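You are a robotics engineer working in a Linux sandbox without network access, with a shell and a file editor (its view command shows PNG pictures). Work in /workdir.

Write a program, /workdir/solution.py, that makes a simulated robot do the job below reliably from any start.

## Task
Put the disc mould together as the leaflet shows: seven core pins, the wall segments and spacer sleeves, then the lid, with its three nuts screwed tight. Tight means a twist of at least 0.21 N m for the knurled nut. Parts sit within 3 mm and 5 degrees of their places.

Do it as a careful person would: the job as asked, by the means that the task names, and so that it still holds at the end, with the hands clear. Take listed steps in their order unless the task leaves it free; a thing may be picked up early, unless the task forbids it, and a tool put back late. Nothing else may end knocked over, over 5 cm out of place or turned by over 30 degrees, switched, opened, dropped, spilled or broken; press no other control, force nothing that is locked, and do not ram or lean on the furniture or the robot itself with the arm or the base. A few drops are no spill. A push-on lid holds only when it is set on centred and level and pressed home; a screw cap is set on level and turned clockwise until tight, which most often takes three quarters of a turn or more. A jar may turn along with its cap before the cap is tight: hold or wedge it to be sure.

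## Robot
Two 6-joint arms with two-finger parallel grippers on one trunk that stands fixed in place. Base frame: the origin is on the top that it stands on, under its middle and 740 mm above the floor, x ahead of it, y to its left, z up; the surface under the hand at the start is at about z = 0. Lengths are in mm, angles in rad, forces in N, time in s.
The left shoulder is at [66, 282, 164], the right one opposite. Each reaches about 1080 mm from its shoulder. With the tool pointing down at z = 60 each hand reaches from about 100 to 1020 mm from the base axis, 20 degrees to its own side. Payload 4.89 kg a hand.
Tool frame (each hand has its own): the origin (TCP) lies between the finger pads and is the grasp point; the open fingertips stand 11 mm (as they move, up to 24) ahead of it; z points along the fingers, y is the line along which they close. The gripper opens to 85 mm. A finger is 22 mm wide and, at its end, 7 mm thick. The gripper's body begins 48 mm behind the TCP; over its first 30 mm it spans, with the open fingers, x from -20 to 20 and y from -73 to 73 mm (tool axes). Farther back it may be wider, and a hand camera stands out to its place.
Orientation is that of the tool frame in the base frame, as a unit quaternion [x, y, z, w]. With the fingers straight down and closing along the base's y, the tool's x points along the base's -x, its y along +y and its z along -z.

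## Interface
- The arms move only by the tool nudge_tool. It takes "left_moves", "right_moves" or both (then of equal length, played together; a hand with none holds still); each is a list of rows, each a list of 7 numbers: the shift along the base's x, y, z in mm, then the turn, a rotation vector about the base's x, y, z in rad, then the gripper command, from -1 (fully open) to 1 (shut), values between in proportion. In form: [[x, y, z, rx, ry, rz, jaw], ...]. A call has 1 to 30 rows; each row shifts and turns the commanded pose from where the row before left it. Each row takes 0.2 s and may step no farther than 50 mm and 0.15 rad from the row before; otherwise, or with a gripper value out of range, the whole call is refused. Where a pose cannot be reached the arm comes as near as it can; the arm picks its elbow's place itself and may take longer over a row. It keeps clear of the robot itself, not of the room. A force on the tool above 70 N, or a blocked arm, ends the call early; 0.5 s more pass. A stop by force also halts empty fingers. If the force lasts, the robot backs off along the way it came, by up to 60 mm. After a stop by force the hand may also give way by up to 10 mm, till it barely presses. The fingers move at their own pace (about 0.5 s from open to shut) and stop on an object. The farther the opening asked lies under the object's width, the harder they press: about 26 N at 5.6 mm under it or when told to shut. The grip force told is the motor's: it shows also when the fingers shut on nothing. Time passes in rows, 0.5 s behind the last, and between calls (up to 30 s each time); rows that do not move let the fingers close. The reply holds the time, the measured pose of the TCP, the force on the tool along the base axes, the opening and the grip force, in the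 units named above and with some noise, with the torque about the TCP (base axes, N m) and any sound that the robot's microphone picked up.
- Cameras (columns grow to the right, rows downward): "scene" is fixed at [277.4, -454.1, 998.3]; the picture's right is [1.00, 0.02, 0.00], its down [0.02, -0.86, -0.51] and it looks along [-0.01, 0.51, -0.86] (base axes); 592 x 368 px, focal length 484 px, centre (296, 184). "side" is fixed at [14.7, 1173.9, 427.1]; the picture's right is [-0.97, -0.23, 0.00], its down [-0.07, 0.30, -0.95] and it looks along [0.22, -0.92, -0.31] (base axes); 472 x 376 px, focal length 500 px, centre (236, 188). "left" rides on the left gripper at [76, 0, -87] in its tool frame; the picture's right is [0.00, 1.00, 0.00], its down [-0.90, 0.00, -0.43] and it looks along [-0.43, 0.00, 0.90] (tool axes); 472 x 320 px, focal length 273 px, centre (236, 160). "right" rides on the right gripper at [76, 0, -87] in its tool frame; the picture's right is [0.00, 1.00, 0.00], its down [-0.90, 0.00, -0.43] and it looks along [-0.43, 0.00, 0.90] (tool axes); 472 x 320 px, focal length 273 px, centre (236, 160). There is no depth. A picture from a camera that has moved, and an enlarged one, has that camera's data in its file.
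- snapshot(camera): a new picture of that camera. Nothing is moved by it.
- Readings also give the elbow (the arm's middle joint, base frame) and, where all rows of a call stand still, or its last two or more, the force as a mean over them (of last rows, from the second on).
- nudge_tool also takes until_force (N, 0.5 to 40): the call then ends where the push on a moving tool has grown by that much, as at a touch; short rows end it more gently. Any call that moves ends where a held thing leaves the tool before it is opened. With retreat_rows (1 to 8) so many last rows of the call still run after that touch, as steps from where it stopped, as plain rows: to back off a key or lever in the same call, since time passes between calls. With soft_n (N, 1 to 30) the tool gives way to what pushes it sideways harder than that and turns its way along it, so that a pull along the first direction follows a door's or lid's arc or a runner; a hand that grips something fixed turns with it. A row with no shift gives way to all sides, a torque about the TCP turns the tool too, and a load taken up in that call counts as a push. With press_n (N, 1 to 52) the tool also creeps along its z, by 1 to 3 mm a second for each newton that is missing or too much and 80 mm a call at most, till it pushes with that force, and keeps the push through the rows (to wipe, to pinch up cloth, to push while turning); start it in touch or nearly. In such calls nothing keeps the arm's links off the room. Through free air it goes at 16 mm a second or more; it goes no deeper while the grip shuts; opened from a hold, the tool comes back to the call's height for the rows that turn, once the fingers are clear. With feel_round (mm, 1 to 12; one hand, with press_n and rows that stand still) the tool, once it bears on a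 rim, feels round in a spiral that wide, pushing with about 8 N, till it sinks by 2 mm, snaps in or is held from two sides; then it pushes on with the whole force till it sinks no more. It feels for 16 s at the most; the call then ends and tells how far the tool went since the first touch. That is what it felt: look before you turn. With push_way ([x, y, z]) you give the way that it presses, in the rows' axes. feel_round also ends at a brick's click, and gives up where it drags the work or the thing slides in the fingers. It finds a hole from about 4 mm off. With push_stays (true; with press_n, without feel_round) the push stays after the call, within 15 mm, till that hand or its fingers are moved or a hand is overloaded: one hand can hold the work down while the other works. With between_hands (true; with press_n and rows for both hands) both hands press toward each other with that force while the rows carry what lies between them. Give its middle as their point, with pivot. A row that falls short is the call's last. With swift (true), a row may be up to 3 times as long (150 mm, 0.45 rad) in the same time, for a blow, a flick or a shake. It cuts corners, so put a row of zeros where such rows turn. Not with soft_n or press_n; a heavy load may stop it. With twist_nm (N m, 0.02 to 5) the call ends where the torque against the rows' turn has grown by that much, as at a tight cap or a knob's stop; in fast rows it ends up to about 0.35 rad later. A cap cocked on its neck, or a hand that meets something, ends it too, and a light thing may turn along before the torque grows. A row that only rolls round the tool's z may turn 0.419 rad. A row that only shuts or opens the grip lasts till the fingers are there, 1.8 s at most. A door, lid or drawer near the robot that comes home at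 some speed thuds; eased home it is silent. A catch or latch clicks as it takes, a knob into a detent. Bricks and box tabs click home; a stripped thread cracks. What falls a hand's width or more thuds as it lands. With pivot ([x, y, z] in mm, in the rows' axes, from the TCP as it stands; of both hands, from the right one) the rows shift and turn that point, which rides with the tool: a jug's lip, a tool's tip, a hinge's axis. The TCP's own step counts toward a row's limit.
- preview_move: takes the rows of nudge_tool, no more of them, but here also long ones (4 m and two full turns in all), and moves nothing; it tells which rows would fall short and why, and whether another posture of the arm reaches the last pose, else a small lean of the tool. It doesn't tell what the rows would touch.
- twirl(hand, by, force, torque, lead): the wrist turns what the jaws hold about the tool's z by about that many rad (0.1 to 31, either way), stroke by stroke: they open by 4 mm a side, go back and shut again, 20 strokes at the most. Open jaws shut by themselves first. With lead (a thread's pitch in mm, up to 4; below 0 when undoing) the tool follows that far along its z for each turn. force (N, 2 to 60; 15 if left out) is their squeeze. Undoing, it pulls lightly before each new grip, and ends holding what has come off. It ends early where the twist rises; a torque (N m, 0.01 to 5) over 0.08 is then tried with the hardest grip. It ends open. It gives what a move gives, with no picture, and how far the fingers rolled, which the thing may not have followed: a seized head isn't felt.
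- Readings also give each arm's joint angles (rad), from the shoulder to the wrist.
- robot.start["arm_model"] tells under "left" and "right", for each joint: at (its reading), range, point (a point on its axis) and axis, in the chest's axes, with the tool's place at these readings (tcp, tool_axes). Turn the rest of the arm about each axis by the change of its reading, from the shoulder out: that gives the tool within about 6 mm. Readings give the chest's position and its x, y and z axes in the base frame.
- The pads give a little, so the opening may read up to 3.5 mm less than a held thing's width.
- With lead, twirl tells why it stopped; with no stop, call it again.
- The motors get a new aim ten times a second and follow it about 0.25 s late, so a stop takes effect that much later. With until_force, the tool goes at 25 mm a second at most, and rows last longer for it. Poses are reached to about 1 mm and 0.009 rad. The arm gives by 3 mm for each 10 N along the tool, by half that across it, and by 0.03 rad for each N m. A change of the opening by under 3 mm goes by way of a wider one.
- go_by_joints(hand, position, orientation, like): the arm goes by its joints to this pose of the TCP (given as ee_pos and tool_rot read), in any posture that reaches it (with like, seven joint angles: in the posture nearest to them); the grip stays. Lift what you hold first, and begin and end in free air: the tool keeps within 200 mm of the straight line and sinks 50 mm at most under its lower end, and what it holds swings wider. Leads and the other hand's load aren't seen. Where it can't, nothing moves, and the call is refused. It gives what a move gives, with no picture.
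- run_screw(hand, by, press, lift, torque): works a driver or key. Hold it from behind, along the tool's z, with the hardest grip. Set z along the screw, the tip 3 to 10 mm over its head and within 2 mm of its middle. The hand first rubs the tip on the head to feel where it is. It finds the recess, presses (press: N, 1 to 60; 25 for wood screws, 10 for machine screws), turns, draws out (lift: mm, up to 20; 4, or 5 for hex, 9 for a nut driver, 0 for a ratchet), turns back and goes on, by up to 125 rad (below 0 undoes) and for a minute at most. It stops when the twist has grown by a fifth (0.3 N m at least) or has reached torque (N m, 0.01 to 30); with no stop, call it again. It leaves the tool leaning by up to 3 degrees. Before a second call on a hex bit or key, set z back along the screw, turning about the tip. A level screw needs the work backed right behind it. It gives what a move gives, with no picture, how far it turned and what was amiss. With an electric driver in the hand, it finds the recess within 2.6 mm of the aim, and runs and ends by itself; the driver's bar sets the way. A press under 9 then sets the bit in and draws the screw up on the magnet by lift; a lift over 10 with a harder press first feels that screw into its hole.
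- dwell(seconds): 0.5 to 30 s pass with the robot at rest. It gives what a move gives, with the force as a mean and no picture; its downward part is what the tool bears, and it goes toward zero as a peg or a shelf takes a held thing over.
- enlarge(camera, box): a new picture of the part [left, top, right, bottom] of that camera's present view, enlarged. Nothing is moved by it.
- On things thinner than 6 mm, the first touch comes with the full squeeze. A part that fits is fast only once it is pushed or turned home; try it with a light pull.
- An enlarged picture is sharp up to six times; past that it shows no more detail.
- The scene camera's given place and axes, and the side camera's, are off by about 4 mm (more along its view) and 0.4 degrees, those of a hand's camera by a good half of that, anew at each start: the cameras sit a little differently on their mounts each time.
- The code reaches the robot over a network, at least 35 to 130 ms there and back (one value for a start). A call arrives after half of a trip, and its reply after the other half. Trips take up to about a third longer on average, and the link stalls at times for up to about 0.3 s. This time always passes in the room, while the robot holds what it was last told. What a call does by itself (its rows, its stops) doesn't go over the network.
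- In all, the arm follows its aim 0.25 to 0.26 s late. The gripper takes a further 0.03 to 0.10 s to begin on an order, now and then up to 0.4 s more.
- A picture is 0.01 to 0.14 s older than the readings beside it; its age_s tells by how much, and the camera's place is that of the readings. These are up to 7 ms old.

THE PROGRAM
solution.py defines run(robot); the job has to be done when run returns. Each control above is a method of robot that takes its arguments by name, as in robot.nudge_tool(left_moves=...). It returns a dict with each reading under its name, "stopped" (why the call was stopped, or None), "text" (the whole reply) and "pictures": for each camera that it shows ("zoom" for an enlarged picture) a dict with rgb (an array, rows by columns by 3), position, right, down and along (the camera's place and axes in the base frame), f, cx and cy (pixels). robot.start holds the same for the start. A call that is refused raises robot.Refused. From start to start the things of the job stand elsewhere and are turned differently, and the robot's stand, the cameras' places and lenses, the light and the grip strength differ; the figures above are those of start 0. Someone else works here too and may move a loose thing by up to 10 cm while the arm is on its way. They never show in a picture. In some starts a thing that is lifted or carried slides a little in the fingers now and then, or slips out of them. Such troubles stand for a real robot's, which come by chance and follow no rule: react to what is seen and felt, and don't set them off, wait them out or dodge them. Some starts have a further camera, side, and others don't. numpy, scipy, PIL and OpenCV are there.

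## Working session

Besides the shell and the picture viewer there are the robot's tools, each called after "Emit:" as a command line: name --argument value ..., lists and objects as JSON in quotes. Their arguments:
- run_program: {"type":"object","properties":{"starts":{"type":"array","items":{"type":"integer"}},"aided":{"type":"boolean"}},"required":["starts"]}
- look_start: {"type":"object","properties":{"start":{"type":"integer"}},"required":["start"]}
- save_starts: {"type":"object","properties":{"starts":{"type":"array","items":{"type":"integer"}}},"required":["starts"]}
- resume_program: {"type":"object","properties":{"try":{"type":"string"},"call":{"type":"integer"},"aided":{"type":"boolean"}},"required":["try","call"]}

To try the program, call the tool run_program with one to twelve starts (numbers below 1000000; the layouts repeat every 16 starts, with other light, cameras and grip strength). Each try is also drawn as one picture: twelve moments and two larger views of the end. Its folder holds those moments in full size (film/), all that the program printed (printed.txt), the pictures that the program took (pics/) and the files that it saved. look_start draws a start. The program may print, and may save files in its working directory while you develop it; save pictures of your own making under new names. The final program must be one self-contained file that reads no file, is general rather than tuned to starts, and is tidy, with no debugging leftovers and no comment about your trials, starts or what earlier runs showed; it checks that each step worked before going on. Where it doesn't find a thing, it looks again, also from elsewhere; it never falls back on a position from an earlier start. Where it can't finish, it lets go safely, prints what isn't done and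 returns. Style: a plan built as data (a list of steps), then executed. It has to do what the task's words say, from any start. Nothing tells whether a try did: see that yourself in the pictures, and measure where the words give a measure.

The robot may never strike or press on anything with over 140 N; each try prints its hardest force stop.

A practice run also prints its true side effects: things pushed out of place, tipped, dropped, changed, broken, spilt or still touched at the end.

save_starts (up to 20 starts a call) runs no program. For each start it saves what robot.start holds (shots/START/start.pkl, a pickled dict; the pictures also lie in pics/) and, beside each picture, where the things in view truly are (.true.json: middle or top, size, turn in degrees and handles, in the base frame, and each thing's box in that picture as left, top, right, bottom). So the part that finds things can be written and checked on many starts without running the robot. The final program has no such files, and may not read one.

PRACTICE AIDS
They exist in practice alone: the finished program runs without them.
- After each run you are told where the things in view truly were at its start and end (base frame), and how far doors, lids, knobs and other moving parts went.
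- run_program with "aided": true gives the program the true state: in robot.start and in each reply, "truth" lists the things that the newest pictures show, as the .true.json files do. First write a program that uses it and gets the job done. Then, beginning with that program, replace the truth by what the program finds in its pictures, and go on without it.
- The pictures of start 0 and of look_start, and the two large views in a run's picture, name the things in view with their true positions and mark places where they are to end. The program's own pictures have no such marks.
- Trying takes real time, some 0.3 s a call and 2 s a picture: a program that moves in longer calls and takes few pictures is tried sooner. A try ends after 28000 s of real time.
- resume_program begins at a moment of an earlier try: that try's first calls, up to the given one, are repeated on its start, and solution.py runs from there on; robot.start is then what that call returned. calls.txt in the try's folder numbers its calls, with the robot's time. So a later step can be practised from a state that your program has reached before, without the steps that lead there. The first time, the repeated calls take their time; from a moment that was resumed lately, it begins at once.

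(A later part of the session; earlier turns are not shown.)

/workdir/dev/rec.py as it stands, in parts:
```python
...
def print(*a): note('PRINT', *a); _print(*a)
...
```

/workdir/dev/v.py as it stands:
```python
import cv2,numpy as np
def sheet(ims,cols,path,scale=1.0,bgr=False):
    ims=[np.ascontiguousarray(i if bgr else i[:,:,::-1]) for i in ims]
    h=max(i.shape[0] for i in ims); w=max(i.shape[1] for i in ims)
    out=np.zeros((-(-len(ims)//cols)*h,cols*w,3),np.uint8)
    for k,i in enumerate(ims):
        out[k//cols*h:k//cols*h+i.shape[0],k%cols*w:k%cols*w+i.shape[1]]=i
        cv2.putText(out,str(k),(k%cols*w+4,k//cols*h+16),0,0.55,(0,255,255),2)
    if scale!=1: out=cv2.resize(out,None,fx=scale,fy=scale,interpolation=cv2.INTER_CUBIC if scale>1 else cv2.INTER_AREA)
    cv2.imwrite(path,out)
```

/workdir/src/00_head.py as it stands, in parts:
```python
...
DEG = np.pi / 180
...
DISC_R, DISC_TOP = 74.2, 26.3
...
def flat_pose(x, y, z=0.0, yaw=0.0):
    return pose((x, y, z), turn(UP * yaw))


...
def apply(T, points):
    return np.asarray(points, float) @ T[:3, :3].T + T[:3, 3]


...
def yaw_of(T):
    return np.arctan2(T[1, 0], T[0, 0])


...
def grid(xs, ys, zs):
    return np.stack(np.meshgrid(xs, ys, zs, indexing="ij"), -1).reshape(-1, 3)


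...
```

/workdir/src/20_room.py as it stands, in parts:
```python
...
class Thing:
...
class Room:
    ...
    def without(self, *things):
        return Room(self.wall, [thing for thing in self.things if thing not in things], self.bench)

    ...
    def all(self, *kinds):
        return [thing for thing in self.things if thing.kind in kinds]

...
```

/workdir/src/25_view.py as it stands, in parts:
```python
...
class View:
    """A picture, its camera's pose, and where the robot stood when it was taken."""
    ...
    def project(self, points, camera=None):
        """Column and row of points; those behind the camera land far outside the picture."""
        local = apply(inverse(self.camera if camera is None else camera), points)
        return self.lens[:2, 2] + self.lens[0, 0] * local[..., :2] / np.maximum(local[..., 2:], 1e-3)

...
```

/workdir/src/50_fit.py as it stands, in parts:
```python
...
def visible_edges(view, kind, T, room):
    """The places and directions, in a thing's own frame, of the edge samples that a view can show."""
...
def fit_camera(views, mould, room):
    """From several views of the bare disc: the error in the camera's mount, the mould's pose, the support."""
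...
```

```bash
cd /workdir; cat dev/rec.py; cat dev/t_chaos2.py; cat dev/lib.py; cat dev/build.sh; cat runs/019_start2/log.txt | cut -c1-220
```

```text
# ---- dev recorder
import pickle, builtins, traceback
REC = []
TRUTH = {}
LOG = open('log.txt', 'w')
NOW = [0.0]
def note(*a):
    LOG.write(f'{NOW[0]:6.1f} {NCALL[0]:4d} ' + ' '.join(str(np.round(x, 2)) if isinstance(x, (np.ndarray, float)) else str(x) for x in a) + '\n'); LOG.flush()
NCALL = [0]; LASTF = [0]
class Spy:
    def __init__(self, robot):
        self._r = robot; self.start = robot.start; self.Refused = robot.Refused
    def __getattr__(self, name):
        f = getattr(self._r, name)
        def call(**k):
            NCALL[0] += 1
            r = f(**k)
            if 'time' in r: NOW[0] = r['time']
            if 'left_finger_force' in r: LASTF[0] = max(r['left_finger_force'], r['right_finger_force'])
            if 'truth' in r: TRUTH['now'] = r['truth']
            if name == 'twirl': note('twirl', k.get('torque'), r['fingers rolled'], r.get('strokes'), np.array(r[k['hand'] + '_ee_pos']), r[k['hand'] + '_wrist_torque'])
            if 'feel_round' in k: note('FEEL', np.array(r[[x for x in k if 'moves' in x][0][:-6] + '_ee_pos']), np.array(r[[x for x in k if 'moves' in x][0][:-6] + '_contact_force']), r['text'][:420].replace('\n', ' | '))
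            if r.get('heard'): note('HEARD', r['heard'])
            if r.get('stopped') and 'as much as was asked' not in r['stopped']: note('STOP', name, r['stopped'][:150])
            return r
        return call
_view = Arm.view
def _spy_view(self, *a, **k):
    v = _view(self, *a, **k)
    import inspect
    REC.append(dict(view={k: getattr(v, k) for k in ('picture', 'camera', 'tool', 'opening', 'robot')}, arm=self.name, fn=[f.function for f in inspect.stack()[1:4]], t=NOW[0], call=NCALL[0], truth=TRUTH.pop('now', None),
                    held=self.held and self.held.kind, in_hand=self.in_hand, fix=self.camera_fix, ee=self.pose, wall=self.room.wall,
                    things=[(t.kind, t.pose.copy(), t.placed) for t in self.room.things]))
    return v
Arm.view = _spy_view
_print = print
def print(*a): note('PRINT', *a); _print(*a)
def wrap_fn(owner, name, show):
    f = getattr(owner, name) if owner else globals()[name]
    def g(*a, **k):
        r = f(*a, **k); show(r, *a, **k); return r
    setattr(owner, name, g) if owner else globals().__setitem__(name, g)
def six(T): return np.r_[T[:3, 3], Rotation.from_matrix(T[:3, :3]).as_rotvec() / DEG]
def show_fit(r, view, kind, T, room, frame, spread, ranges):
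    import inspect
    REC[-1].setdefault('fits', []).append(dict(kind=kind, T=T, found=r[0], support=r[1], frame=frame, spread=spread))
    if kind != 'mould': note('fit', f'#{len(REC)-1}', inspect.stack()[2].function, kind, r[0][:3, 3], 'change', six(inverse(frame) @ r[0] @ inverse(T) @ frame), 'support', r[1], nearest_truth(kind, Thing(kind, r[0]).middle, 1) or '')
wrap_fn(None, 'fit_pose', show_fit)
wrap_fn(None, 'fit_camera', lambda r, *a: note('camera', six(r[0]), 'mould', six(r[1]), r[2]))
wrap_fn(Arm, 'creep', lambda r, a, goal, *k: note('creep', a.name, 'touch' if r else 'free', 'at', a.tool[:3, 3], 'pose-aim', a.pose[:3, 3] - a.aim[:3, 3], 'F', a.force))
wrap_fn(Arm, 'set_opening', lambda r, a, w: note('grip', w, a.width, LASTF[0]))
wrap_fn(Job, 'identify', lambda r, j, v, *k: note('identify', len(v), 'missing', j.missing(), [(t.kind[:2], *np.round(t.middle).astype(int).tolist()) for t in j.room.things if not t.placed and (t.kind != 'pin' or tilt_of(t.pose) > .1)]))
wrap_fn(Job, 'pick', lambda r, j, p, g: note('picked', p.kind, j.active.name, 'lean', float(np.arcsin(-j.active.aim[2, 0]) / DEG), 'cost', float(j.grasp.cost), 'w', j.grasp.width) if r else note('no pick', p.kind, p.middle))
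NAME = {'pin': 'core pin', 'segment': 'wall segment', 'sleeve': 'spacer sleeve', 'lid': 'mould lid', 'nut': 'knurled nut'}
def nearest_truth(kind, point, back=3):
    ts = [t for r in REC[-back:] for t in r['truth'] or [] if t['name'] == NAME[kind]]
    t = min(ts, key=lambda t: length(np.array(t['centre']) - point), default=None)
    return t and f"truth {t['centre']} t{t['tilt']}"
def show_free(r, views, kind, point, room):
    REC[-1]['free'] = dict(kind=kind, point=point, n=len(views), found=r[0], support=r[1])
    note('FREE', f'#{len(REC)-1}', kind, len(views), 'at', point, 'support', r[1], *(() if r[0] is None else (Thing(kind, r[0]).middle, 'tilt', tilt_of(r[0]) / DEG)), nearest_truth(kind, point))
wrap_fn(None, 'fit_freely', show_free)
wrap_fn(Job, 'leads', lambda r, j, v, kind, near, scope: note('LEADS', f'#{len(REC)-1}', kind, len(v), 'near', near, [p.tolist() for p in r]))
wrap_fn(Job, 'let_go', lambda r, j, a: note('let go', j.room.things[-1].kind, j.room.things[-1].middle, 'tilt', tilt_of(j.room.things[-1].pose) / DEG, 'lean', float(np.arcsin(-a.aim[2, 0]) / DEG)))
_lower = Job.lower
def _spy_lower(j, arm, goal):
    r = _lower(j, arm, goal); note('lower', r, 'off', six(inverse(goal) @ arm.tool @ arm.in_hand)); return r
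Job.lower = _spy_lower
_carry = carry_out
def carry_out(job, step):
    note('==', step.aim); r = _carry(job, step); pickle.dump(REC, open('log.pkl', 'wb')); return r
_run = run
def run(robot):
    np.set_printoptions(precision=2, suppress=True, linewidth=200)
    try: _run(Spy(robot))
    except Exception: note(traceback.format_exc()); print(traceback.format_exc()[-400:])
    finally: pickle.dump(REC, open('log.pkl', 'wb'))


# ---- dev: deliberate drops over the mould
import random
DROPS = []
_travel2 = Arm.travel
def _drop_travel(arm, goal):
    import inspect
    if not (arm.held and arm.held.kind in DROPS and [f.function for f in inspect.stack()[1:3]] == ['carry_over', 'insert']):
        return _travel2(arm, goal)
    DROPS.remove(arm.held.kind)
    poses = [T for leg in arm.find_way(goal) for run in eased(leg) for T in run]
    mould = arm.room.all('mould')[0].pose[:3, 3]
    reach = {'segment': 150, 'lid': 200}.get(arm.held.kind, 125)
    inside = [i for i, T in enumerate(poses) if length((Thing(arm.held.kind, T @ arm.in_hand).middle - mould)[:2]) < reach]
    stop = random.choice(inside or [len(poses) - 1])
    for i in range(0, stop + 1, 25): arm.send(poses[i:min(i + 25, stop + 1)])
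    part, arm.held = arm.held, None
    part.pose = shifted(part.pose, (arm.pose[:3, 3] - part.middle) * (1, 1, 0))
    note('DROP', part.kind, arm.pose[:3, 3] - mould, 'to go', length(arm.pose[:3, 3] - goal[:3, 3]))
    arm.opening = release_opening(arm.grip_width); arm.send([arm.aim]); arm.send([shifted(arm.aim, UP * 10 * i) for i in (1, 2, 3, 3)])
    arm.view(); REC[-1]['dropped'] = part.kind
    raise Lost(part, 'was dropped on purpose')
Arm.travel = _drop_travel
def dropped_fit(job, kind, slot, armed):
    if armed: DROPS.append(kind); armed.clear()
    job.fit_part(kind, slot)
def choose(job):
    seed = int(abs(job.robot.start['right_contact_force'][0] * 1e3 + job.room.wall * 77)); random.seed(seed)
    m = job.mould_poses[job.active][:2, 3]
    key = (round(m[0] / 10) * 10, round(m[1] / 50) * 50)
    MODE[0] = {(380, 200): 'segment', (330, -50): 'pin', (380, 100): 'sleeve', (330, 0): 'lid', (380, 0): 'segment', (380, -200): 'pin', (380, -100): 'sleeve', (380, 150): 'lid'}[key]
    note('MODE', MODE[0])
MODE = [None]
def maybe(job, kind, slot, armed):
    order = ['pin', 'segment', 'sleeve', 'lid', 'nut']
    if order.index(kind) >= order.index(MODE[0]) and (kind != 'pin' or slot in (2, 4, 6)) and (kind != 'nut' or slot < 2): dropped_fit(job, kind, slot, armed)
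    else: job.fit_part(kind, slot)
PLAN = PLAN[:2] + [Step('choose', choose)] + [Step(f'fit {k} {s + 1}', maybe, (k, s, [1]), 4) for k in ('pin', 'segment', 'sleeve', 'lid', 'nut') for s in range(STOCK[k] - (k == 'nut'))]
import sys,glob,pickle,time,os; sys.path.insert(0,'/workdir/dev')
exec(''.join(open(f).read() for f in sorted(glob.glob('/workdir/src/*.py'))))
from v import sheet
np.set_printoptions(precision=2,suppress=True,linewidth=200)
def latest(s,name='log.pkl'): return sorted(glob.glob(f'/workdir/runs/*_start{s}/{name}'))[-1]
def views_of(rec): return [View(**d) for d in rec]
import json
KIND={'core pin':'pin','wall segment':'segment','spacer sleeve':'sleeve','mould lid':'lid','knurled nut':'nut','leaflet':'leaflet'}
def truth_pose(t):
    k=KIND.get(t['name']); c=np.array(t['centre'],float); a=(t['yaw']+90)*DEG
    if k=='segment': c=c-polar(64,a)
    if k=='lid': c=c-polar(18.3,a)
    return k,flat_pose(c[0],c[1],t['foot_top_z'][0],a)
def truth_start(s):
    out=[]
    for f in glob.glob(f'/workdir/shots/{s%16}/pics/*.true.json'):
        for t in json.load(open(f))['things']:
            k,T=truth_pose(t)
            if k and not any(kk==k and length(TT[:3,3]-T[:3,3])<5 for kk,TT in out): out.append((k,T))
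    return out
#!/bin/bash
# dev/build.sh            -> final solution.py
# dev/build.sh x.py ...   -> src + the given dev files
cd /workdir; cat src/*.py "$@" > solution.py; python -m py_compile solution.py
   0.0    0 == find the parts
  80.5   41 identify 10 missing [] [('un', 0, 0, 5), ('le', 543, 18, 5), ('mo', 378, 99, 5), ('ra', 255, -201, 5), ('li', 474, 468, 3), ('se', 383, -372, 18), ('se', 104, -99, 18), ('se', 381, -198, 18), ('nu', 219, 246,
  80.5   41 == measure the mould
 111.5   57 camera [ 0.38 -0.62 -2.57 -0.14 -0.09  0.07] mould [379.75 100.96   0.     0.     0.    -0.07] 0.86
 151.5   76 camera [-1.13 -3.34 -0.35  0.01  0.23  0.29] mould [379.85 100.08   0.     0.     0.    -1.48] 0.52
 151.5   76 identify 10 missing [] [('mo', 380, 100, 5), ('le', 543, 18, 5), ('ra', 255, -201, 5), ('li', 474, 471, 3), ('se', 104, -99, 18), ('se', 386, -372, 18), ('se', 381, -196, 18), ('nu', 219, 246, 8), ('nu', 195,
 151.5   76 == choose
 151.5   76 MODE sleeve
 151.5   76 == fit pin 1
 167.9   79 fit #20 fit_resting pin [254.41 -86.39   5.  ] change [-0.59  0.61  0.    0.    0.    0.  ] support 0.79 truth [255.0, -86.0, 32.0] t0
 171.3   82 creep right free at [253.61 -86.7   81.01] pose-aim [-0.54 -0.26  0.11] F [0.4 0.1 0.1]
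 172.7   83 creep right free at [254.9  -86.01  62.91] pose-aim [-0.12  0.13  1.01] F [ 0.5  0.9 -0.1]
 173.8   84 grip 0 11.7 30.0
 175.4   86 picked pin right lean 0.14 cost 0.01 w 12.0
 179.8   89 fit #21 measure_in_hand pin [379.94 100.51  88.57] change [-0.2  -0.05 -0.4   0.23 -0.18  0.  ] support 0.8 truth [380.0, 101.0, 115.0] t0
 182.7   90 creep right free at [379.72 100.16  94.18] pose-aim [-0.49  0.17  1.56] F [ 0.1 -0.6  0.2]
 183.5   91 creep right free at [379.82 100.07  89.88] pose-aim [-0.82 -0.15  1.64] F [ 0.2  0.  -0.8]
 184.2   92 creep right free at [380.61 100.97  86.38] pose-aim [-0.38  0.43  1.21] F [-0.6 -0.3 -0.3]
 187.1   93 creep right touch at [380.26 100.19  62.08] pose-aim [0. 0. 0.] F [0.2 0.8 1.4]
 187.1   93 lower True off [-0.08 -0.29  0.57 -0.19 -0.12  0.06]
 188.1   94 grip 21 20.9 0.1
 189.8   95 let go pin [380.04  99.94  31.57] tilt 0.0 lean 0.15
 189.8   96 fit #22 is_seated pin [379.92  99.82   2.34] change [-0.25 -0.08 -1.66  0.    0.    0.  ] support 0.78 truth [380.0, 100.0, 31.0] t0
 189.8   96 == fit pin 2
 194.6   99 fit #23 fit_resting pin [ 254.47 -124.32    5.  ] change [-0.53  0.68  0.    0.    0.    0.  ] support 0.8 truth [255.0, -124.0, 32.0] t0
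 197.9  102 creep right free at [ 254.54 -123.59   82.23] pose-aim [ 0.84  0.77 -0.67] F [ 0.1 -0.5 -0.6]
 199.5  103 creep right free at [ 254.03 -124.46   62.23] pose-aim [ 0.27  0.53 -0.44] F [-0.3  0.  -0.5]
 200.4  104 grip 0 12.3 30.1
 202.1  106 picked pin right lean 0.42 cost 0.02 w 12.0
 206.6  109 fit #24 measure_in_hand pin [413.19 117.44  88.04] change [-0.16 -0.03 -0.49 -0.18 -0.65 -0.  ] support 0.82 truth [414.0, 118.0, 115.0] t0
 209.6  110 creep right free at [413.22 117.98  91.87] pose-aim [ 0.38 -0.99 -0.3 ] F [ 0.   0.7 -1.1]
 210.3  111 creep right free at [412.22 118.08  89.27] pose-aim [-0.28 -0.88 -0.17] F [ 0.2  0.1 -1.4]
 211.1  112 creep right free at [413.53 118.38  85.07] pose-aim [ 0.34 -0.47 -1.24] F [-0.2  0.3 -0.5]
 213.7  113 creep right free at [412.34 118.77  60.87] pose-aim [-0.29  0.26  1.79] F [-1.5 -0.7  4.9]
 213.7  113 lower True off [ 0.56  0.41  0.03 -0.15  0.22 -0.02]
 215.0  114 grip 21 20.9 0.1
 216.8  115 let go pin [412.77 118.89  31.03] tilt 0.0 lean -0.27
 216.8  116 fit #25 is_seated pin [412.81 118.82   6.56] change [0.59 0.44 2.56 0.   0.   0.  ] support 0.78 truth [413.0, 119.0, 31.0] t0
 216.8  116 == fit pin 3
 221.8  119 fit #26 fit_resting pin [ 253.78 -161.79    5.  ] change [-1.22  1.21  0.    0.    0.    0.  ] support 0.79 truth [255.0, -162.0, 32.0] t0
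 225.2  122 creep right free at [ 253.7  -160.83   82.05] pose-aim [-0.16  0.6  -0.76] F [ 0.2 -0.2  0.3]
 226.8  123 creep right free at [ 253.77 -162.02   62.44] pose-aim [-0.35  0.32 -0.31] F [0.2 0.2 0.7]
 227.7  124 grip 0 12.1 29.3
 229.3  126 PRINT fit pin 3: a pin slipped out of the right hand
 230.1  128 STOP nudge_tool stopped in row 1 (right hand): the held thing left the tool; the commanded pose is now the measured one
 244.0  137 LEADS #29 pin 3 near [ 254.7 -162.5   32. ] [[255.0, -162.0, 57.0], [300.0, -135.0, 9.0], [378.0, -36.0, 27.0]]
 266.3  147 FREE #32 pin 3 at [ 255. -162.   57.] support 0.73 [ 255.31 -161.95   31.1 ] tilt 0.0 truth [255.0, -162.0, 32.0] t0
 292.2  150 fit #33 fit_resting pin [ 254.84 -161.93    4.1 ] change [-0.47  0.02  0.    0.    0.    0.  ] support 0.83 truth [255.0, -162.0, 32.0] t0
 295.5  153 creep right free at [ 255.46 -162.75   81.16] pose-aim [-0.05 -0.55 -1.43] F [ 0.4 -0.7  0. ]
 297.1  154 creep right free at [ 255.56 -160.96   62.26] pose-aim [ 0.62  0.48 -0.26] F [-0.3 -0.2 -0.3]
 298.1  155 grip 0 12.2 29.7
 299.7  157 picked pin right lean -0.03 cost 0.06 w 12.0
 304.4  160 fit #34 measure_in_hand pin [380.9  139.24  87.52] change [-0.05 -0.03 -0.4  -0.11 -0.34 -0.  ] support 0.8 truth [381.0, 139.0, 115.0] t0
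 307.4  161 creep right free at [382.12 137.82  93.69] pose-aim [ 1.02  0.04 -0.15] F [ 0.4 -0.9  0.2]
 308.1  162 creep right free at [380.42 139.62  90.09] pose-aim [ 0.01  0.63 -0.22] F [ 0.7 -0.4 -0.2]
 308.9  163 creep right free at [382.02 138.72  86.99] pose-aim [ 0.61  0.31 -0.4 ] F [-0.2  0.9  0.2]
 311.7  164 creep right touch at [380.7  138.72  61.59] pose-aim [0. 0. 0.] F [0.1 0.3 0.5]
 311.7  164 lower True off [ 0.83 -0.2  -0.28 -0.14 -0.04 -0.2 ]
 312.6  165 grip 21 20.9 0.1
 314.4  166 let go pin [380.05 137.8   30.72] tilt 0.0 lean -0.26
 314.4  167 fit #35 is_seated pin [379.8  138.44   1.24] change [ 0.73 -0.82 -2.76  0.    0.    0.  ] support 0.82 truth [380.0, 138.0, 31.0] t0
 314.4  167 == fit pin 4
 319.5  170 fit #36 fit_resting pin [ 254.74 -200.21    5.  ] change [-0.26  0.79  0.    0.    0.    0.  ] support 0.83 truth [255.0, -200.0, 32.0] t0
 322.8  173 creep right free at [ 255.87 -199.75   80.76] pose-aim [ 0.17 -0.32 -0.64] F [-0.6 -0.9 -0.3]
 324.2  174 creep right free at [ 254.05 -200.04   61.96] pose-aim [-0.47 -0.11 -0.68] F [-0.1  0.1 -0.3]
 325.1  175 grip 0 12.1 29.6
 326.8  177 picked pin right lean -0.22 cost 0.06 w 12.0
 331.9  180 fit #37 measure_in_hand pin [347.79 119.18  86.77] change [-0.21 -0.03 -0.14  0.22 -0.17  0.  ] support 0.79 truth [348.0, 119.0, 114.0] t0
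 334.8  181 creep right free at [346.77 120.82  92.69] pose-aim [-0.36  0.73 -1.  ] F [-0.4 -0.1 -0.2]
 335.6  182 creep right free at [347.67 119.43  89.49] pose-aim [ 0.15  0.7  -1.02] F [ 0.2  0.2 -0.2]
 336.3  183 creep right free at [348.28 119.03  87.09] pose-aim [ 1.25  0.28 -0.45] F [ 0.   0.1 -0.1]
 339.1  184 creep right touch at [346.8  118.85  61.19] pose-aim [0. 0. 0.] F [ 0.1 -0.1  1. ]
 339.1  184 lower True off [-0.6   0.42 -0.03 -0.08  0.1   0.37]
 340.0  185 grip 21 20.9 0.1
 341.8  186 let go pin [347.13 119.28  30.97] tilt 0.0 lean -0.46
 341.8  187 fit #38 is_seated pin [346.84 120.08   0.72] change [ 0.3   0.54 -3.28  0.    0.    0.  ] support 0.82 truth [347.0, 119.0, 31.0] t0
 341.8  187 == fit pin 5
 347.5  190 fit #39 fit_resting pin [ 254.78 -238.19    5.  ] change [-0.22  0.81  0.    0.    0.    0.  ] support 0.81 truth [255.0, -238.0, 32.0] t0
 350.9  193 creep right free at [ 255.2  -238.49   81.36] pose-aim [-0.89  0.21 -0.75] F [-0.7 -0.3  0.4]
 352.2  194 creep right free at [ 255.18 -238.46   61.66] pose-aim [-0.56 -0.04 -1.09] F [-0.7  0.  -1.2]
 353.2  195 grip 0 12.1 29.8
 354.8  197 picked pin right lean 0.1 cost 0.06 w 12.0
 358.3  200 fit #40 measure_in_hand pin [344.97  81.59  87.28] change [-0.15 -0.05 -0.27 -0.05 -0.24 -0.  ] support 0.8 truth [345.0, 82.0, 114.0] t0
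 361.3  201 creep right free at [345.02  81.97  93.26] pose-aim [-2.62 -0.15 -0.1 ] F [ 0.5  0.7 -1. ]
 362.0  202 creep right free at [346.22  82.07  89.96] pose-aim [-2.72  0.06  0.48] F [-0.2  0.  -1.3]
 362.8  203 creep right free at [346.21  82.08  86.06] pose-aim [-2.82  0.28  0.15] F [ 0.2  0.1 -0.9]
 365.4  204 creep right touch at [347.3   81.58  61.16] pose-aim [0. 0. 0.] F [-0.1 -0.3  1. ]
 365.4  204 lower True off [-0.11 -1.02  0.07 -0.02 -0.15  0.06]
 366.4  205 grip 21 20.8 0.2
 368.2  206 let go pin [347.46  81.72  31.07] tilt 0.0 lean -0.0
 368.2  207 fit #41 is_seated pin [346.87  81.22   1.58] change [-0.7  -0.43 -2.42  0.    0.    0.  ] support 0.8 truth [347.0, 81.0, 31.0] t0
 368.2  207 == fit pin 6
 373.7  210 fit #42 fit_resting pin [ 254.6 -276.1    5. ] change [-0.4  0.9  0.   0.   0.   0. ] support 0.81 truth [255.0, -276.0, 32.0] t0
 377.0  213 creep right free at [ 254.2  -274.81   82.12] pose-aim [1.19 1.67 0.02] F [0.1 0.6 0. ]
 378.6  214 creep right free at [ 253.85 -276.6    62.12] pose-aim [0.37 1.   0.14] F [ 0.6 -0.2  0.2]
 379.5  215 grip 0 12.0 29.6
 381.2  217 picked pin right lean 0.55 cost 0.1 w 12.0
 384.9  220 fit #43 measure_in_hand pin [379.44  64.63  88.49] change [-0.12  0.02 -0.41 -0.01 -0.16 -0.  ] support 0.86 truth [380.0, 65.0, 116.0] t0
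 387.9  221 creep right free at [378.74  59.36  93.3 ] pose-aim [1.29 0.78 1.38] F [-0.2 -0.7  0.8]
 388.6  222 creep right free at [377.63  62.16  88.7 ] pose-aim [0.53 1.69 0.97] F [-0.6  0.7 -0.3]
 389.4  223 creep right free at [379.03  60.97  85.8 ] pose-aim [1.2  1.41 0.66] F [-0.4  0.6 -1.6]
 392.1  224 creep right touch at [378.29  61.17  60.9 ] pose-aim [0. 0. 0.] F [1.2 0.  0.7]
 392.1  224 lower True off [-0.33  0.06  0.09 -0.03  0.27 -0.17]
 393.1  225 grip 21 20.9 0.1
 394.9  226 let go pin [378.84  61.88  31.09] tilt 0.0 lean 0.09
 394.9  227 fit #44 is_seated pin [379.37  61.72   3.19] change [-0.48 -0.41 -0.81  0.    0.    0.  ] support 0.84 truth [380.0, 62.0, 31.0] t0
 394.9  227 == fit pin 7
 401.6  230 fit #45 fit_resting pin [ 254.45 -313.47    5.  ] change [-0.55  1.53  0.    0.    0.    0.  ] support 0.82 truth [255.0, -314.0, 32.0] t0
 405.0  233 creep right free at [ 255.5  -313.01   81.96] pose-aim [0.02 0.05 0.07] F [-0.5 -0.4 -0.1]
 406.3  234 creep right free at [ 253.59 -313.37   62.16] pose-aim [-0.73  0.17  0.22] F [ 1.3 -0.5  0.5]
 407.3  235 grip 0 12.3 30.1
 408.9  237 PRINT fit pin 7: a pin slipped out of the right hand
 409.8  239 STOP nudge_tool stopped in row 2 (right hand): the held thing left the tool; the commanded pose is now the measured one
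 425.4  248 LEADS #48 pin 3 near [ 254.  -314.4   32. ] [[303.0, -312.0, 9.0], [318.0, -348.0, 66.0], [300.0, -447.0, 9.0]]
 447.1  258 FREE #51 pin 3 at [ 303. -312.    9.] support 0.35 [ 303.82 -310.18    6.  ] tilt 90.0 truth [305.0, -312.0, 6.0] t90
 485.4  268 FREE #54 pin 3 at [ 318. -348.   66.] support 0.24 [ 317.71 -354.64   65.88] tilt 90.0 truth [305.0, -312.0, 6.0] t90
 523.8  278 FREE #57 pin 3 at [ 300. -447.    9.] support 0.14 [ 306.84 -414.29   24.53] tilt 40.05 truth [305.0, -312.0, 6.0] t90
 567.0  289 FREE #60 pin 3 at [ 254.  -314.4   32. ] support 0.27 [ 273.66 -294.71   51.59] tilt 25.16 truth [305.0, -312.0, 6.0] t90
 685.3  346 LEADS #76 pin 16 near [ 254.  -314.4   32. ] [[306.0, -312.0, 9.0], [519.0, 318.0, 9.0], [-36.0, -429.0, 51.0]]
 706.5  355 FREE #79 pin 3 at [519. 318.   9.] support 0.1 [527.8  333.36  23.67] tilt 43.68 truth [413.0, 119.0, 31.0] t0
 747.4  365 LEADS #82 pin 3 near [412.63  81.92   4.  ] [[423.0, 255.0, 9.0], [294.0, -21.0, 9.0], [519.0, 318.0, 9.0]]
 770.0  375 FREE #85 pin 3 at [423. 255.   9.] support 0.28 [442.55 220.78  12.59] tilt 90.0 truth [380.0, 138.0, 31.0] t0
 811.1  385 FREE #88 pin 3 at [294. -21.   9.] support 0.25 [277.26  11.55  13.87] tilt 90.0 truth [347.0, 81.0, 31.0] t0
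 854.6  395 FREE #91 pin 3 at [519. 318.   9.] support 0.09 [518.64 330.53  23.6 ] tilt 43.97 truth [413.0, 119.0, 31.0] t0
 898.0  405 FREE #94 pin 3 at [412.63  81.92   4.  ] support 0.19 [413.41  78.5   33.37] tilt 13.32 truth [413.0, 119.0, 31.0] t0
1023.4  463 LEADS #110 pin 16 near [412.63  81.92   4.  ] [[303.0, -312.0, 9.0], [519.0, 318.0, 9.0], [-48.0, -198.0, 30.0]]
1052.8  473 FREE #113 pin 3 at [ 303. -312.    9.] support 0.35 [ 301.93 -306.76   12.06] tilt 76.67 truth [305.0, -312.0, 6.0] t90
1099.5  483 FREE #116 pin 3 at [ -48. -198.   30.] support 0.22 [ -58.87 -179.71   10.62] tilt 90.0 truth [305.0, -312.0, 6.0] t90
1099.5  483 PRINT fit pin 7: did not find a loose pin
1099.5  483 == take the hands clear
1136.9  488 PRINT Not done: fit pin 7, fit segment 1, fit segment 2, fit segment 3, fit sleeve 1, fit sleeve 2, fit sleeve 3, fit lid 1, fit nut 1, fit nut 2
```

```bash
cd /workdir; cat dev/d3.py dev/d6.py dev/d7.py dev/d8.py dev/ed.py; ls runs/019_start2 runs/019_start2/film
```

```text
from d1 import *
ims=[]
def overlay(v,kind,T,room,half=40):
    c=Thing(kind,T).middle
    pts,_=visible_edges(v,kind,T,room)
    p=v.project(c); h=half*v.picture['f']/length(v.camera[:3,3]-c); k=170/h
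    M=np.array([[k,0,170-p[0]*k],[0,k,170-p[1]*k]])
    im=cv2.warpAffine(np.uint8(255*(v.picture['rgb']/255.)**0.7),M,(340,340),flags=cv2.INTER_CUBIC)
    for q in (v.project(apply(T,pts))-p)*k+170: cv2.circle(im,tuple(np.round(q).astype(int)),1,(255,0,0),-1)
    return im
if __name__=='__main__':
  for s,kind,near,room,wide,close,loose in cases((6,23),('pin',)):
    if len(loose)==2:
        c=[l[0] for l in loose if l[1]==90][0]
        T,sup=fit_freely(close,kind,c,room); print(s,c,Thing(kind,T).middle,tilt_of(T)/DEG,sup)
        ims+=[overlay(v,kind,T,room) for v in close]
  sheet(ims,3,'/tmp/a.png',1)
from d3 import *
def frees(pattern):
    for f in sorted(glob.glob(f'/workdir/runs/{pattern}/log.pkl')):
        rec=pickle.load(open(f,'rb'))
        for i,r in enumerate(rec):
            if 'free' in r:
                d=r['free']; tr=[t for q in rec[i-2:i+1] for t in q['truth'] or [] if KIND.get(t['name'])==d['kind']]
                t=min(tr,key=lambda t:length(np.array(t['centre'])-d['point']),default=None)
                yield f.split('/')[-2],i,d,[View(**q['view']) for q in rec[i-d['n']+1:i+1]],Room(r['wall'],[Thing(*t) for t in r['things']]),t
if __name__=='__main__':
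    ims=[]
    for run,i,d,views,room,t in frees('014*'):
        if d['kind']=='pin' and 0.4<d['support']<0.53 and t and t['tilt']==90:
            print(run,i,d['support'],Thing('pin',d['found']).middle,t['centre'])
            ims+=[overlay(v,'pin',d['found'],room,34) for v in views]
    sheet(ims[:12],6,'/tmp/a.png',0.75)
from d6 import *
for n,(run,i,d,views,room,t) in enumerate(frees(sys.argv[2])):
    if n%2!=int(sys.argv[1]): continue
    k=d['kind']
    if k=='nut' and d['support']>0.7: continue
    if k=='sleeve' and d['support']>0.75: continue
    t0=time.time(); T,s=fit_freely(views,k,np.maximum(d['point'],(-1e9,-1e9,9)),room)
    e=length(Thing(k,T).middle-t['centre']) if t and T is not None else 99
    near=t and length(d['point']-t['centre'])<25
    print(f"{k[0]} {'T' if near else 'F'} {d['support']:.2f}>{s:.2f} e{min(e,99):.1f} t{tilt_of(T)/DEG if T is not None else -1:.0f}/{t['tilt'] if near else '-'} z{t['centre'][2] if near else '-'} {run[4:]}#{i}",flush=True)
from d6 import *
want={('014_start10',26),('014_start7',37),('014_start7',48),('014_start9',106)}
ims=[]
for run,i,d,views,room,t in frees('014*'):
    if (run,i) in want:
        k=d['kind']; print(run,i,k,d['point'],d['support'],t)
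        T=lying_pose(k,np.array(t['centre'],float),0,np.pi/2)
        for v in views:
            c=np.array(t['centre'],float); p=v.project(c); h=45*v.picture['f']/length(v.camera[:3,3]-c); kk=170/h
            M=np.array([[kk,0,170-p[0]*kk],[0,kk,170-p[1]*kk]])
            ims.append(cv2.warpAffine(np.uint8(255*(v.picture['rgb']/255.)**0.7),M,(340,340),flags=cv2.INTER_CUBIC))
        ims+=[ims[-1]*0]*(3-len(views))
sheet(ims,6,'/tmp/a.png',0.8)
def sub(f,a,b,n=1):
    f='/workdir/src/'+f
    s=open(f).read(); assert s.count(a)>=1,(f,a); open(f,'w').write(s.replace(a,b) if n==0 else s.replace(a,b,n))
def cut(f,start,end,new):
    """replace from the line that starts with `start` up to (not including) `end`"""
    f='/workdir/src/'+f
    s=open(f).read(); i=s.index(start); j=s.index(end,i+1) if end else len(s); open(f,'w').write(s[:i]+new+s[j:])
runs/019_start2:
calls.txt
film
film.png
log.pkl
log.txt
pics
printed.txt
solution.py

runs/019_start2/film:
00_0s.png
01_39s.png
02_80s.png
03_105s.png
04_163s.png
05_234s.png
06_339s.png
07_505s.png
08_729s.png
09_855s.png
10_1023s.png
11_1137s.png
```

```bash
cd /workdir; grep -h " camera " runs/01[3-9]*/log.txt | awk '{print $NF}' | sort -n | tr '\n' ' '; echo; grep " camera " runs/01[3-9]*/log.txt | awk '$NF<0.72' | cut -c1-200
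cat > dev/e1.py <<'E'
from lib import *
def load(run):
    return pickle.load(open(f'/workdir/runs/{run}/log.pkl','rb'))
def room_of(r): return Room(r['wall'],[Thing(*t) for t in r['things']])
def draw(v,kind,T,room,col=(255,0,0),k=1.0):
    im=cv2.resize(np.uint8(255*(v.picture['rgb']/255.)**0.8),None,fx=k,fy=k,interpolation=cv2.INTER_CUBIC)
    pts,_=visible_edges(v,kind,T,room)
    for q in (v.project(apply(T,pts))+0.5)*k-0.5: cv2.circle(im,tuple(np.round(q).astype(int)),1,col,-1)
    return im
if __name__=='__main__':
    rec=load('019_start2'); ims=[]
    for i,r in enumerate(rec):
        if 'calibrate' in r['fn']:
            f=r['fits'][0] if 'fits' in r else None
            print(i,r['arm'],len(r.get('fits',[])))
    for i in range(15,20):
        r=rec[i]; v=View(**r['view']); f=rec[19]['fits'][i-15]; room=room_of(r); room=room.without(*room.all('mould'))
        print(f['support'],f['found'][:3,3],yaw_of(f['found'])/DEG, yaw_of(f['T'])/DEG)
        ims.append(draw(v,'mould',f['found'],room))
    sheet(ims,3,'/tmp/a.png',1)
E
cd dev; OMP_NUM_THREADS=1 python e1.py
```

```text
0.5 0.51 0.52 0.53 0.56 0.56 0.56 0.57 0.59 0.59 0.59 0.6 0.6 0.61 0.62 0.62 0.62 0.66 0.66 0.66 0.66 0.66 0.67 0.67 0.67 0.67 0.68 0.69 0.71 0.72 0.73 0.73 0.73 0.74 0.74 0.74 0.74 0.74 0.74 0.75 0.75 0.75 0.76 0.76 0.76 0.76 0.77 0.77 0.77 0.77 0.77 0.77 0.77 0.77 0.77 0.78 0.79 0.79 0.79 0.79 0.8 0.8 0.82 0.83 0.83 0.83 0.83 0.83 0.83 0.83 0.84 0.84 0.85 0.85 0.85 0.85 0.85 0.86 0.86 0.86 0.86 0.89 0.89 0.92 
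runs/013_start23/log.txt: 154.0   76 camera [-1.8   0.7   0.78 -0.12  0.11  0.54] mould [380.82  99.58   0.     0.     0.    -0.19] 0.59
runs/013_start6/log.txt: 151.4   76 camera [ 1.68 -0.4  -4.34  0.02  0.13  0.15] mould [380.71 150.72   0.     0.     0.    -0.24] 0.71
runs/013_start8/log.txt: 119.2   57 camera [ 2.63 -2.08  0.99 -0.01 -0.12  0.04] mould [ 380.77 -100.31    0.      0.      0.     -0.1 ] 0.6
runs/013_start8/log.txt: 163.1   76 camera [-1.97  1.45  0.43  0.19  0.11  0.44] mould [380.8  -99.8    0.     0.     0.    -0.48] 0.68
runs/014_start1/log.txt: 156.3   76 camera [-1.08  0.84  6.24  0.03  0.01  0.26] mould [330.03 -50.03   0.     0.     0.    -0.08] 0.66
runs/014_start10/log.txt: 153.5   76 camera [ 3.16  1.2  -3.28  0.21  0.5   0.46] mould [380.39  -0.51   0.     0.     0.    -0.31] 0.67
runs/014_start12/log.txt: 111.2   57 camera [-0.1   0.36 -0.44  0.09  0.13  0.04] mould [380.98 149.71   0.     0.     0.     1.28] 0.56
runs/014_start12/log.txt: 152.7   76 camera [ 0.49  1.89  3.27 -0.14  0.17  0.03] mould [380.66 150.38   0.     0.     0.     0.02] 0.53
runs/014_start2/log.txt: 151.0   76 camera [-0.27 -5.4  -0.32 -0.43  0.04 -0.54] mould [379.33 100.21   0.     0.     0.     0.76] 0.5
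runs/014_start9/log.txt: 110.5   57 camera [-0.36  0.81 -0.31  0.01 -0.16  0.08] mould [ 381.08 -200.19    0.      0.      0.      0.04] 0.61
runs/014_start9/log.txt: 154.8   77 camera [-0.46 -1.75  0.6   0.15  0.05  0.02] mould [ 380.32 -199.53    0.      0.      0.     -0.57] 0.62
runs/015_start34/log.txt: 119.9   57 camera [ 1.52 -1.49 -0.32 -0.03  0.15  0.3 ] mould [379.76 101.7    0.     0.     0.    -0.61] 0.66
runs/015_start37/log.txt: 115.8   57 camera [ 1.46  3.32 -2.43  0.1  -0.12 -0.13] mould [380.45  -0.08   0.     0.     0.     0.37] 0.59
runs/015_start39/log.txt: 119.7   57 camera [ 0.12 -0.37  1.82  0.26  0.21 -0.18] mould [380.13 101.14   0.     0.     0.    -0.14] 0.59
runs/015_start41/log.txt: 116.7   57 camera [ 1.82 -3.65  4.52 -0.13  0.18  0.2 ] mould [ 380.31 -200.31    0.      0.      0.     -0.68] 0.67
runs/015_start42/log.txt: 124.5   57 camera [ 0.73 -1.47 -1.03 -0.1   0.24 -0.41] mould [380.42  -0.17   0.     0.     0.     1.7 ] 0.51
runs/015_start44/log.txt: 117.4   57 camera [-0.16 -0.29 -0.96 -0.17  0.11 -0.14] mould [381.16 150.63   0.     0.     0.     0.15] 0.66
runs/015_start47/log.txt: 117.3   57 camera [ 0.41 -0.98 -0.2  -0.18 -0.27 -0.05] mould [380.51  -0.73   0.     0.     0.     1.06] 0.57
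runs/016_start34/log.txt: 113.6   57 camera [ 1.49 -0.56 -0.32  0.19  0.15 -0.01] mould [379.89 101.54   0.     0.     0.     0.45] 0.66
runs/016_start44/log.txt: 114.0   57 camera [-0.57 -0.22 -1.04 -0.17  0.19 -0.03] mould [381.11 150.61   0.     0.     0.     0.16] 0.67
runs/019_start0/log.txt: 155.1   77 camera [ 1.3   0.05  1.42 -0.33  0.05 -0.13] mould [380.41 199.73   0.     0.     0.     0.08] 0.69
runs/019_start1/log.txt: 154.7   76 camera [-1.07  1.2   6.36  0.12 -0.01  0.54] mould [330.12 -50.29   0.     0.     0.    -0.26] 0.66
runs/019_start10/log.txt: 154.5   76 camera [ 3.2   1.08 -3.2   0.15  0.46  0.38] mould [380.22  -0.38   0.     0.     0.    -0.11] 0.67
runs/019_start12/log.txt: 112.6   57 camera [ 0.    0.54 -0.47  0.13  0.11  0.01] mould [380.99 149.67   0.     0.     0.     1.34] 0.56
runs/019_start12/log.txt: 154.1   76 camera [ 0.3   2.14  3.29 -0.09  0.21  0.12] mould [380.72 150.37   0.     0.     0.    -0.75] 0.56
runs/019_start15/log.txt: 114.6   57 camera [-0.79  0.17 -1.88 -0.14 -0.2   0.3 ] mould [380.34  -0.16   0.     0.     0.    -0.65] 0.6
runs/019_start2/log.txt: 151.5   76 camera [-1.13 -3.34 -0.35  0.01  0.23  0.29] mould [379.85 100.08   0.     0.     0.    -1.48] 0.52
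runs/019_start9/log.txt: 111.8   57 camera [-0.36  0.4  -0.17 -0.08 -0.17  0.38] mould [ 380.8  -200.37    0.      0.      0.     -0.93] 0.62
runs/019_start9/log.txt: 155.4   77 camera [-0.27 -1.87  0.7   0.13 -0.02  0.18] mould [ 380.2  -199.57    0.      0.      0.     -0.71] 0.62
10 left 0
11 left 0
12 left 0
13 left 0
14 left 5
15 right 0
16 right 0
17 right 0
18 right 0
19 right 5
0.5634275363032506 [376.74 100.22   1.49] -1.7297009244827715 -0.06845994806521324
0.5383033200921512 [378.63 103.46   0.51] -0.2302572150863397 -0.06845994806521324
0.6002844159658458 [382.02 102.6   -0.1 ] -1.1280699500704168 -0.06845994806521324
0.7139501546823885 [383.    99.32   1.13] -0.10123786623483912 -0.06845994806521324
0.6021494134489442 [379.89  97.19   1.18] -0.013548096618739219 -0.06845994806521324
```

View /tmp/a.png

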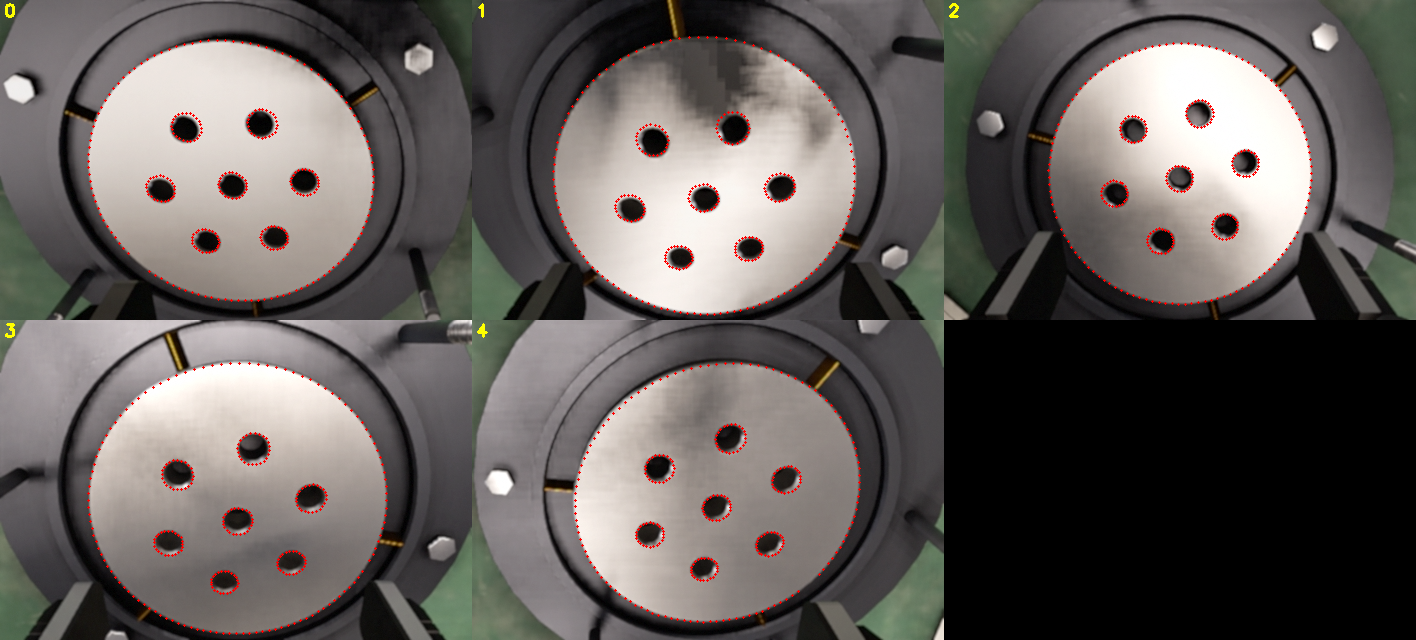

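```bash
cd /workdir/dev; cat > e2.py <<'E'
from e1 import *
import re
# collect calibration sets
sets=[]
for f in sorted(glob.glob('/workdir/runs/01[3-9]*/log.pkl')):
    run=f.split('/')[-2]
    if run[:3] in('016','017','018'): continue
    rec=pickle.load(open(f,'rb'))
    for arm in ('left','right'):
        rs=[r for r in rec if r['fn'][0]=='calibrate' and r['arm']==arm]
        if rs: sets.append(dict(run=run,arm=arm,views=[r['view'] for r in rs],wall=rs[0]['wall'],things=rs[0]['things']))
    del rec
pickle.dump(sets,open('/workdir/dev/calib.pkl','wb')); print(len(sets),[len(s['views']) for s in sets])
E
OMP_NUM_THREADS=1 python e2.py; ls -la calib.pkl; grep -n "HOLE_R" ../src/*.py
```

```text
76 [5, 5, 5, 5, 5, 5, 5, 5, 5, 5, 5, 5, 5, 5, 5, 5, 5, 5, 5, 5, 5, 5, 5, 5, 5, 5, 5, 5, 5, 5, 5, 5, 5, 5, 5, 5, 5, 5, 5, 5, 5, 5, 5, 5, 5, 5, 5, 5, 5, 5, 5, 5, 5, 5, 5, 5, 5, 5, 5, 5, 5, 5, 5, 5, 5, 5, 5, 5, 5, 5, 5, 5, 5, 5, 5, 5]
-rw-r--r-- 1 agent agent 173689248 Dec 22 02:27 calib.pkl
../src/00_head.py:25:HOLE_PITCH, HOLE_R, HOLE_FLOOR = 38.0, 7.4, 4.0
../src/00_head.py:35:LID_R, LID_THICK, EAR_R, EAR_HOLE_R, LID_HOLE_R = 89.7, 6.0, 13.5, 5.1, 6.8
../src/50_fit.py:33:    "lid": [rim(LID_R, LID_THICK, MOUTH), *(rim(LID_HOLE_R, LID_THICK, MOUTH, hole) for hole in HOLES[1:]),
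../src/50_fit.py:34:            *(rim(EAR_HOLE_R, LID_THICK, MOUTH, stud) for stud in STUDS)],
../src/50_fit.py:35:    "mould": [rim(DISC_R, DISC_TOP, MOUTH), *(rim(HOLE_R, DISC_TOP, MOUTH, hole) for hole in HOLES)],
```

```bash
cd /workdir/dev; cat > e3.py <<'E'
from e1 import *
sets=pickle.load(open('calib.pkl','rb'))
def setup(s):
    things=[Thing(*t) for t in s['things']]; room=Room(s['wall'],things); mould=room.all('mould')[0]
    return [View(**v) for v in s['views']],mould,room
def true_mould(s):
    m=[t for t in s['things'] if t[0]=='mould'][0][1]
    return flat_pose(round((m[0,3]-330)/50)*50+330,round(m[1,3]/50)*50)
if __name__=='__main__':
    ims=[]
    for s in sets[::6][:12]:
        views,mould,room=setup(s)
        fix,T,sup=fit_camera(views,mould,room)
        for v in views[1:4:2]:
            v=replace(v,camera=v.camera@fix)
            # rectified top view of the plate at the disc level
            k=3.0; n=345
            g=grid(np.arange(n)/k-n/k/2,np.arange(n)/k-n/k/2,[DISC_TOP])
            px=v.project(apply(T,g)).reshape(n,n,2)
            im=cv2.remap(v.picture['rgb'],np.float32(px),None,cv2.INTER_CUBIC)
            ims.append(im)
        print(s['run'],s['arm'],sup,T[:2,3]-true_mould(s)[:2,3],yaw_of(T)/DEG)
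    sheet(ims[:20],5,'/tmp/a.png',0.9)
E
OMP_NUM_THREADS=1 python e3.py
```

```text
013_start13 left 0.7497623473681347 [0.11 1.13] -0.11350436627037548
013_start4 left 0.8337657605551175 [0.92 0.24] -0.22157288724674748
014_start1 left 0.7436855221805615 [ 0.15 -0.33] 0.2576994488061944
014_start2 left 0.8525427307142336 [-0.3   0.74] -0.13057699810041645
014_start7 left 0.8020071800362378 [0.5  0.95] -0.11309199961350261
015_start33 left 0.7281396241776252 [ 0.38 -0.08] -0.03592214345350925
015_start37 left 0.5946445602597566 [ 0.45 -0.08] 0.37133680297447125
015_start42 left 0.5059265776946519 [ 0.42 -0.17] 1.7009889125379147
015_start46 left 0.7744669382605444 [0.49 0.28] 0.19265217245643998
019_start1 left 0.7426609839817827 [ 0.32 -0.51] 0.371271429058233
019_start12 left 0.5635141932670245 [ 0.99 -0.33] 1.3439697738674574
019_start2 left 0.8592684810344936 [-0.25  0.96] -0.06845994806521324
```

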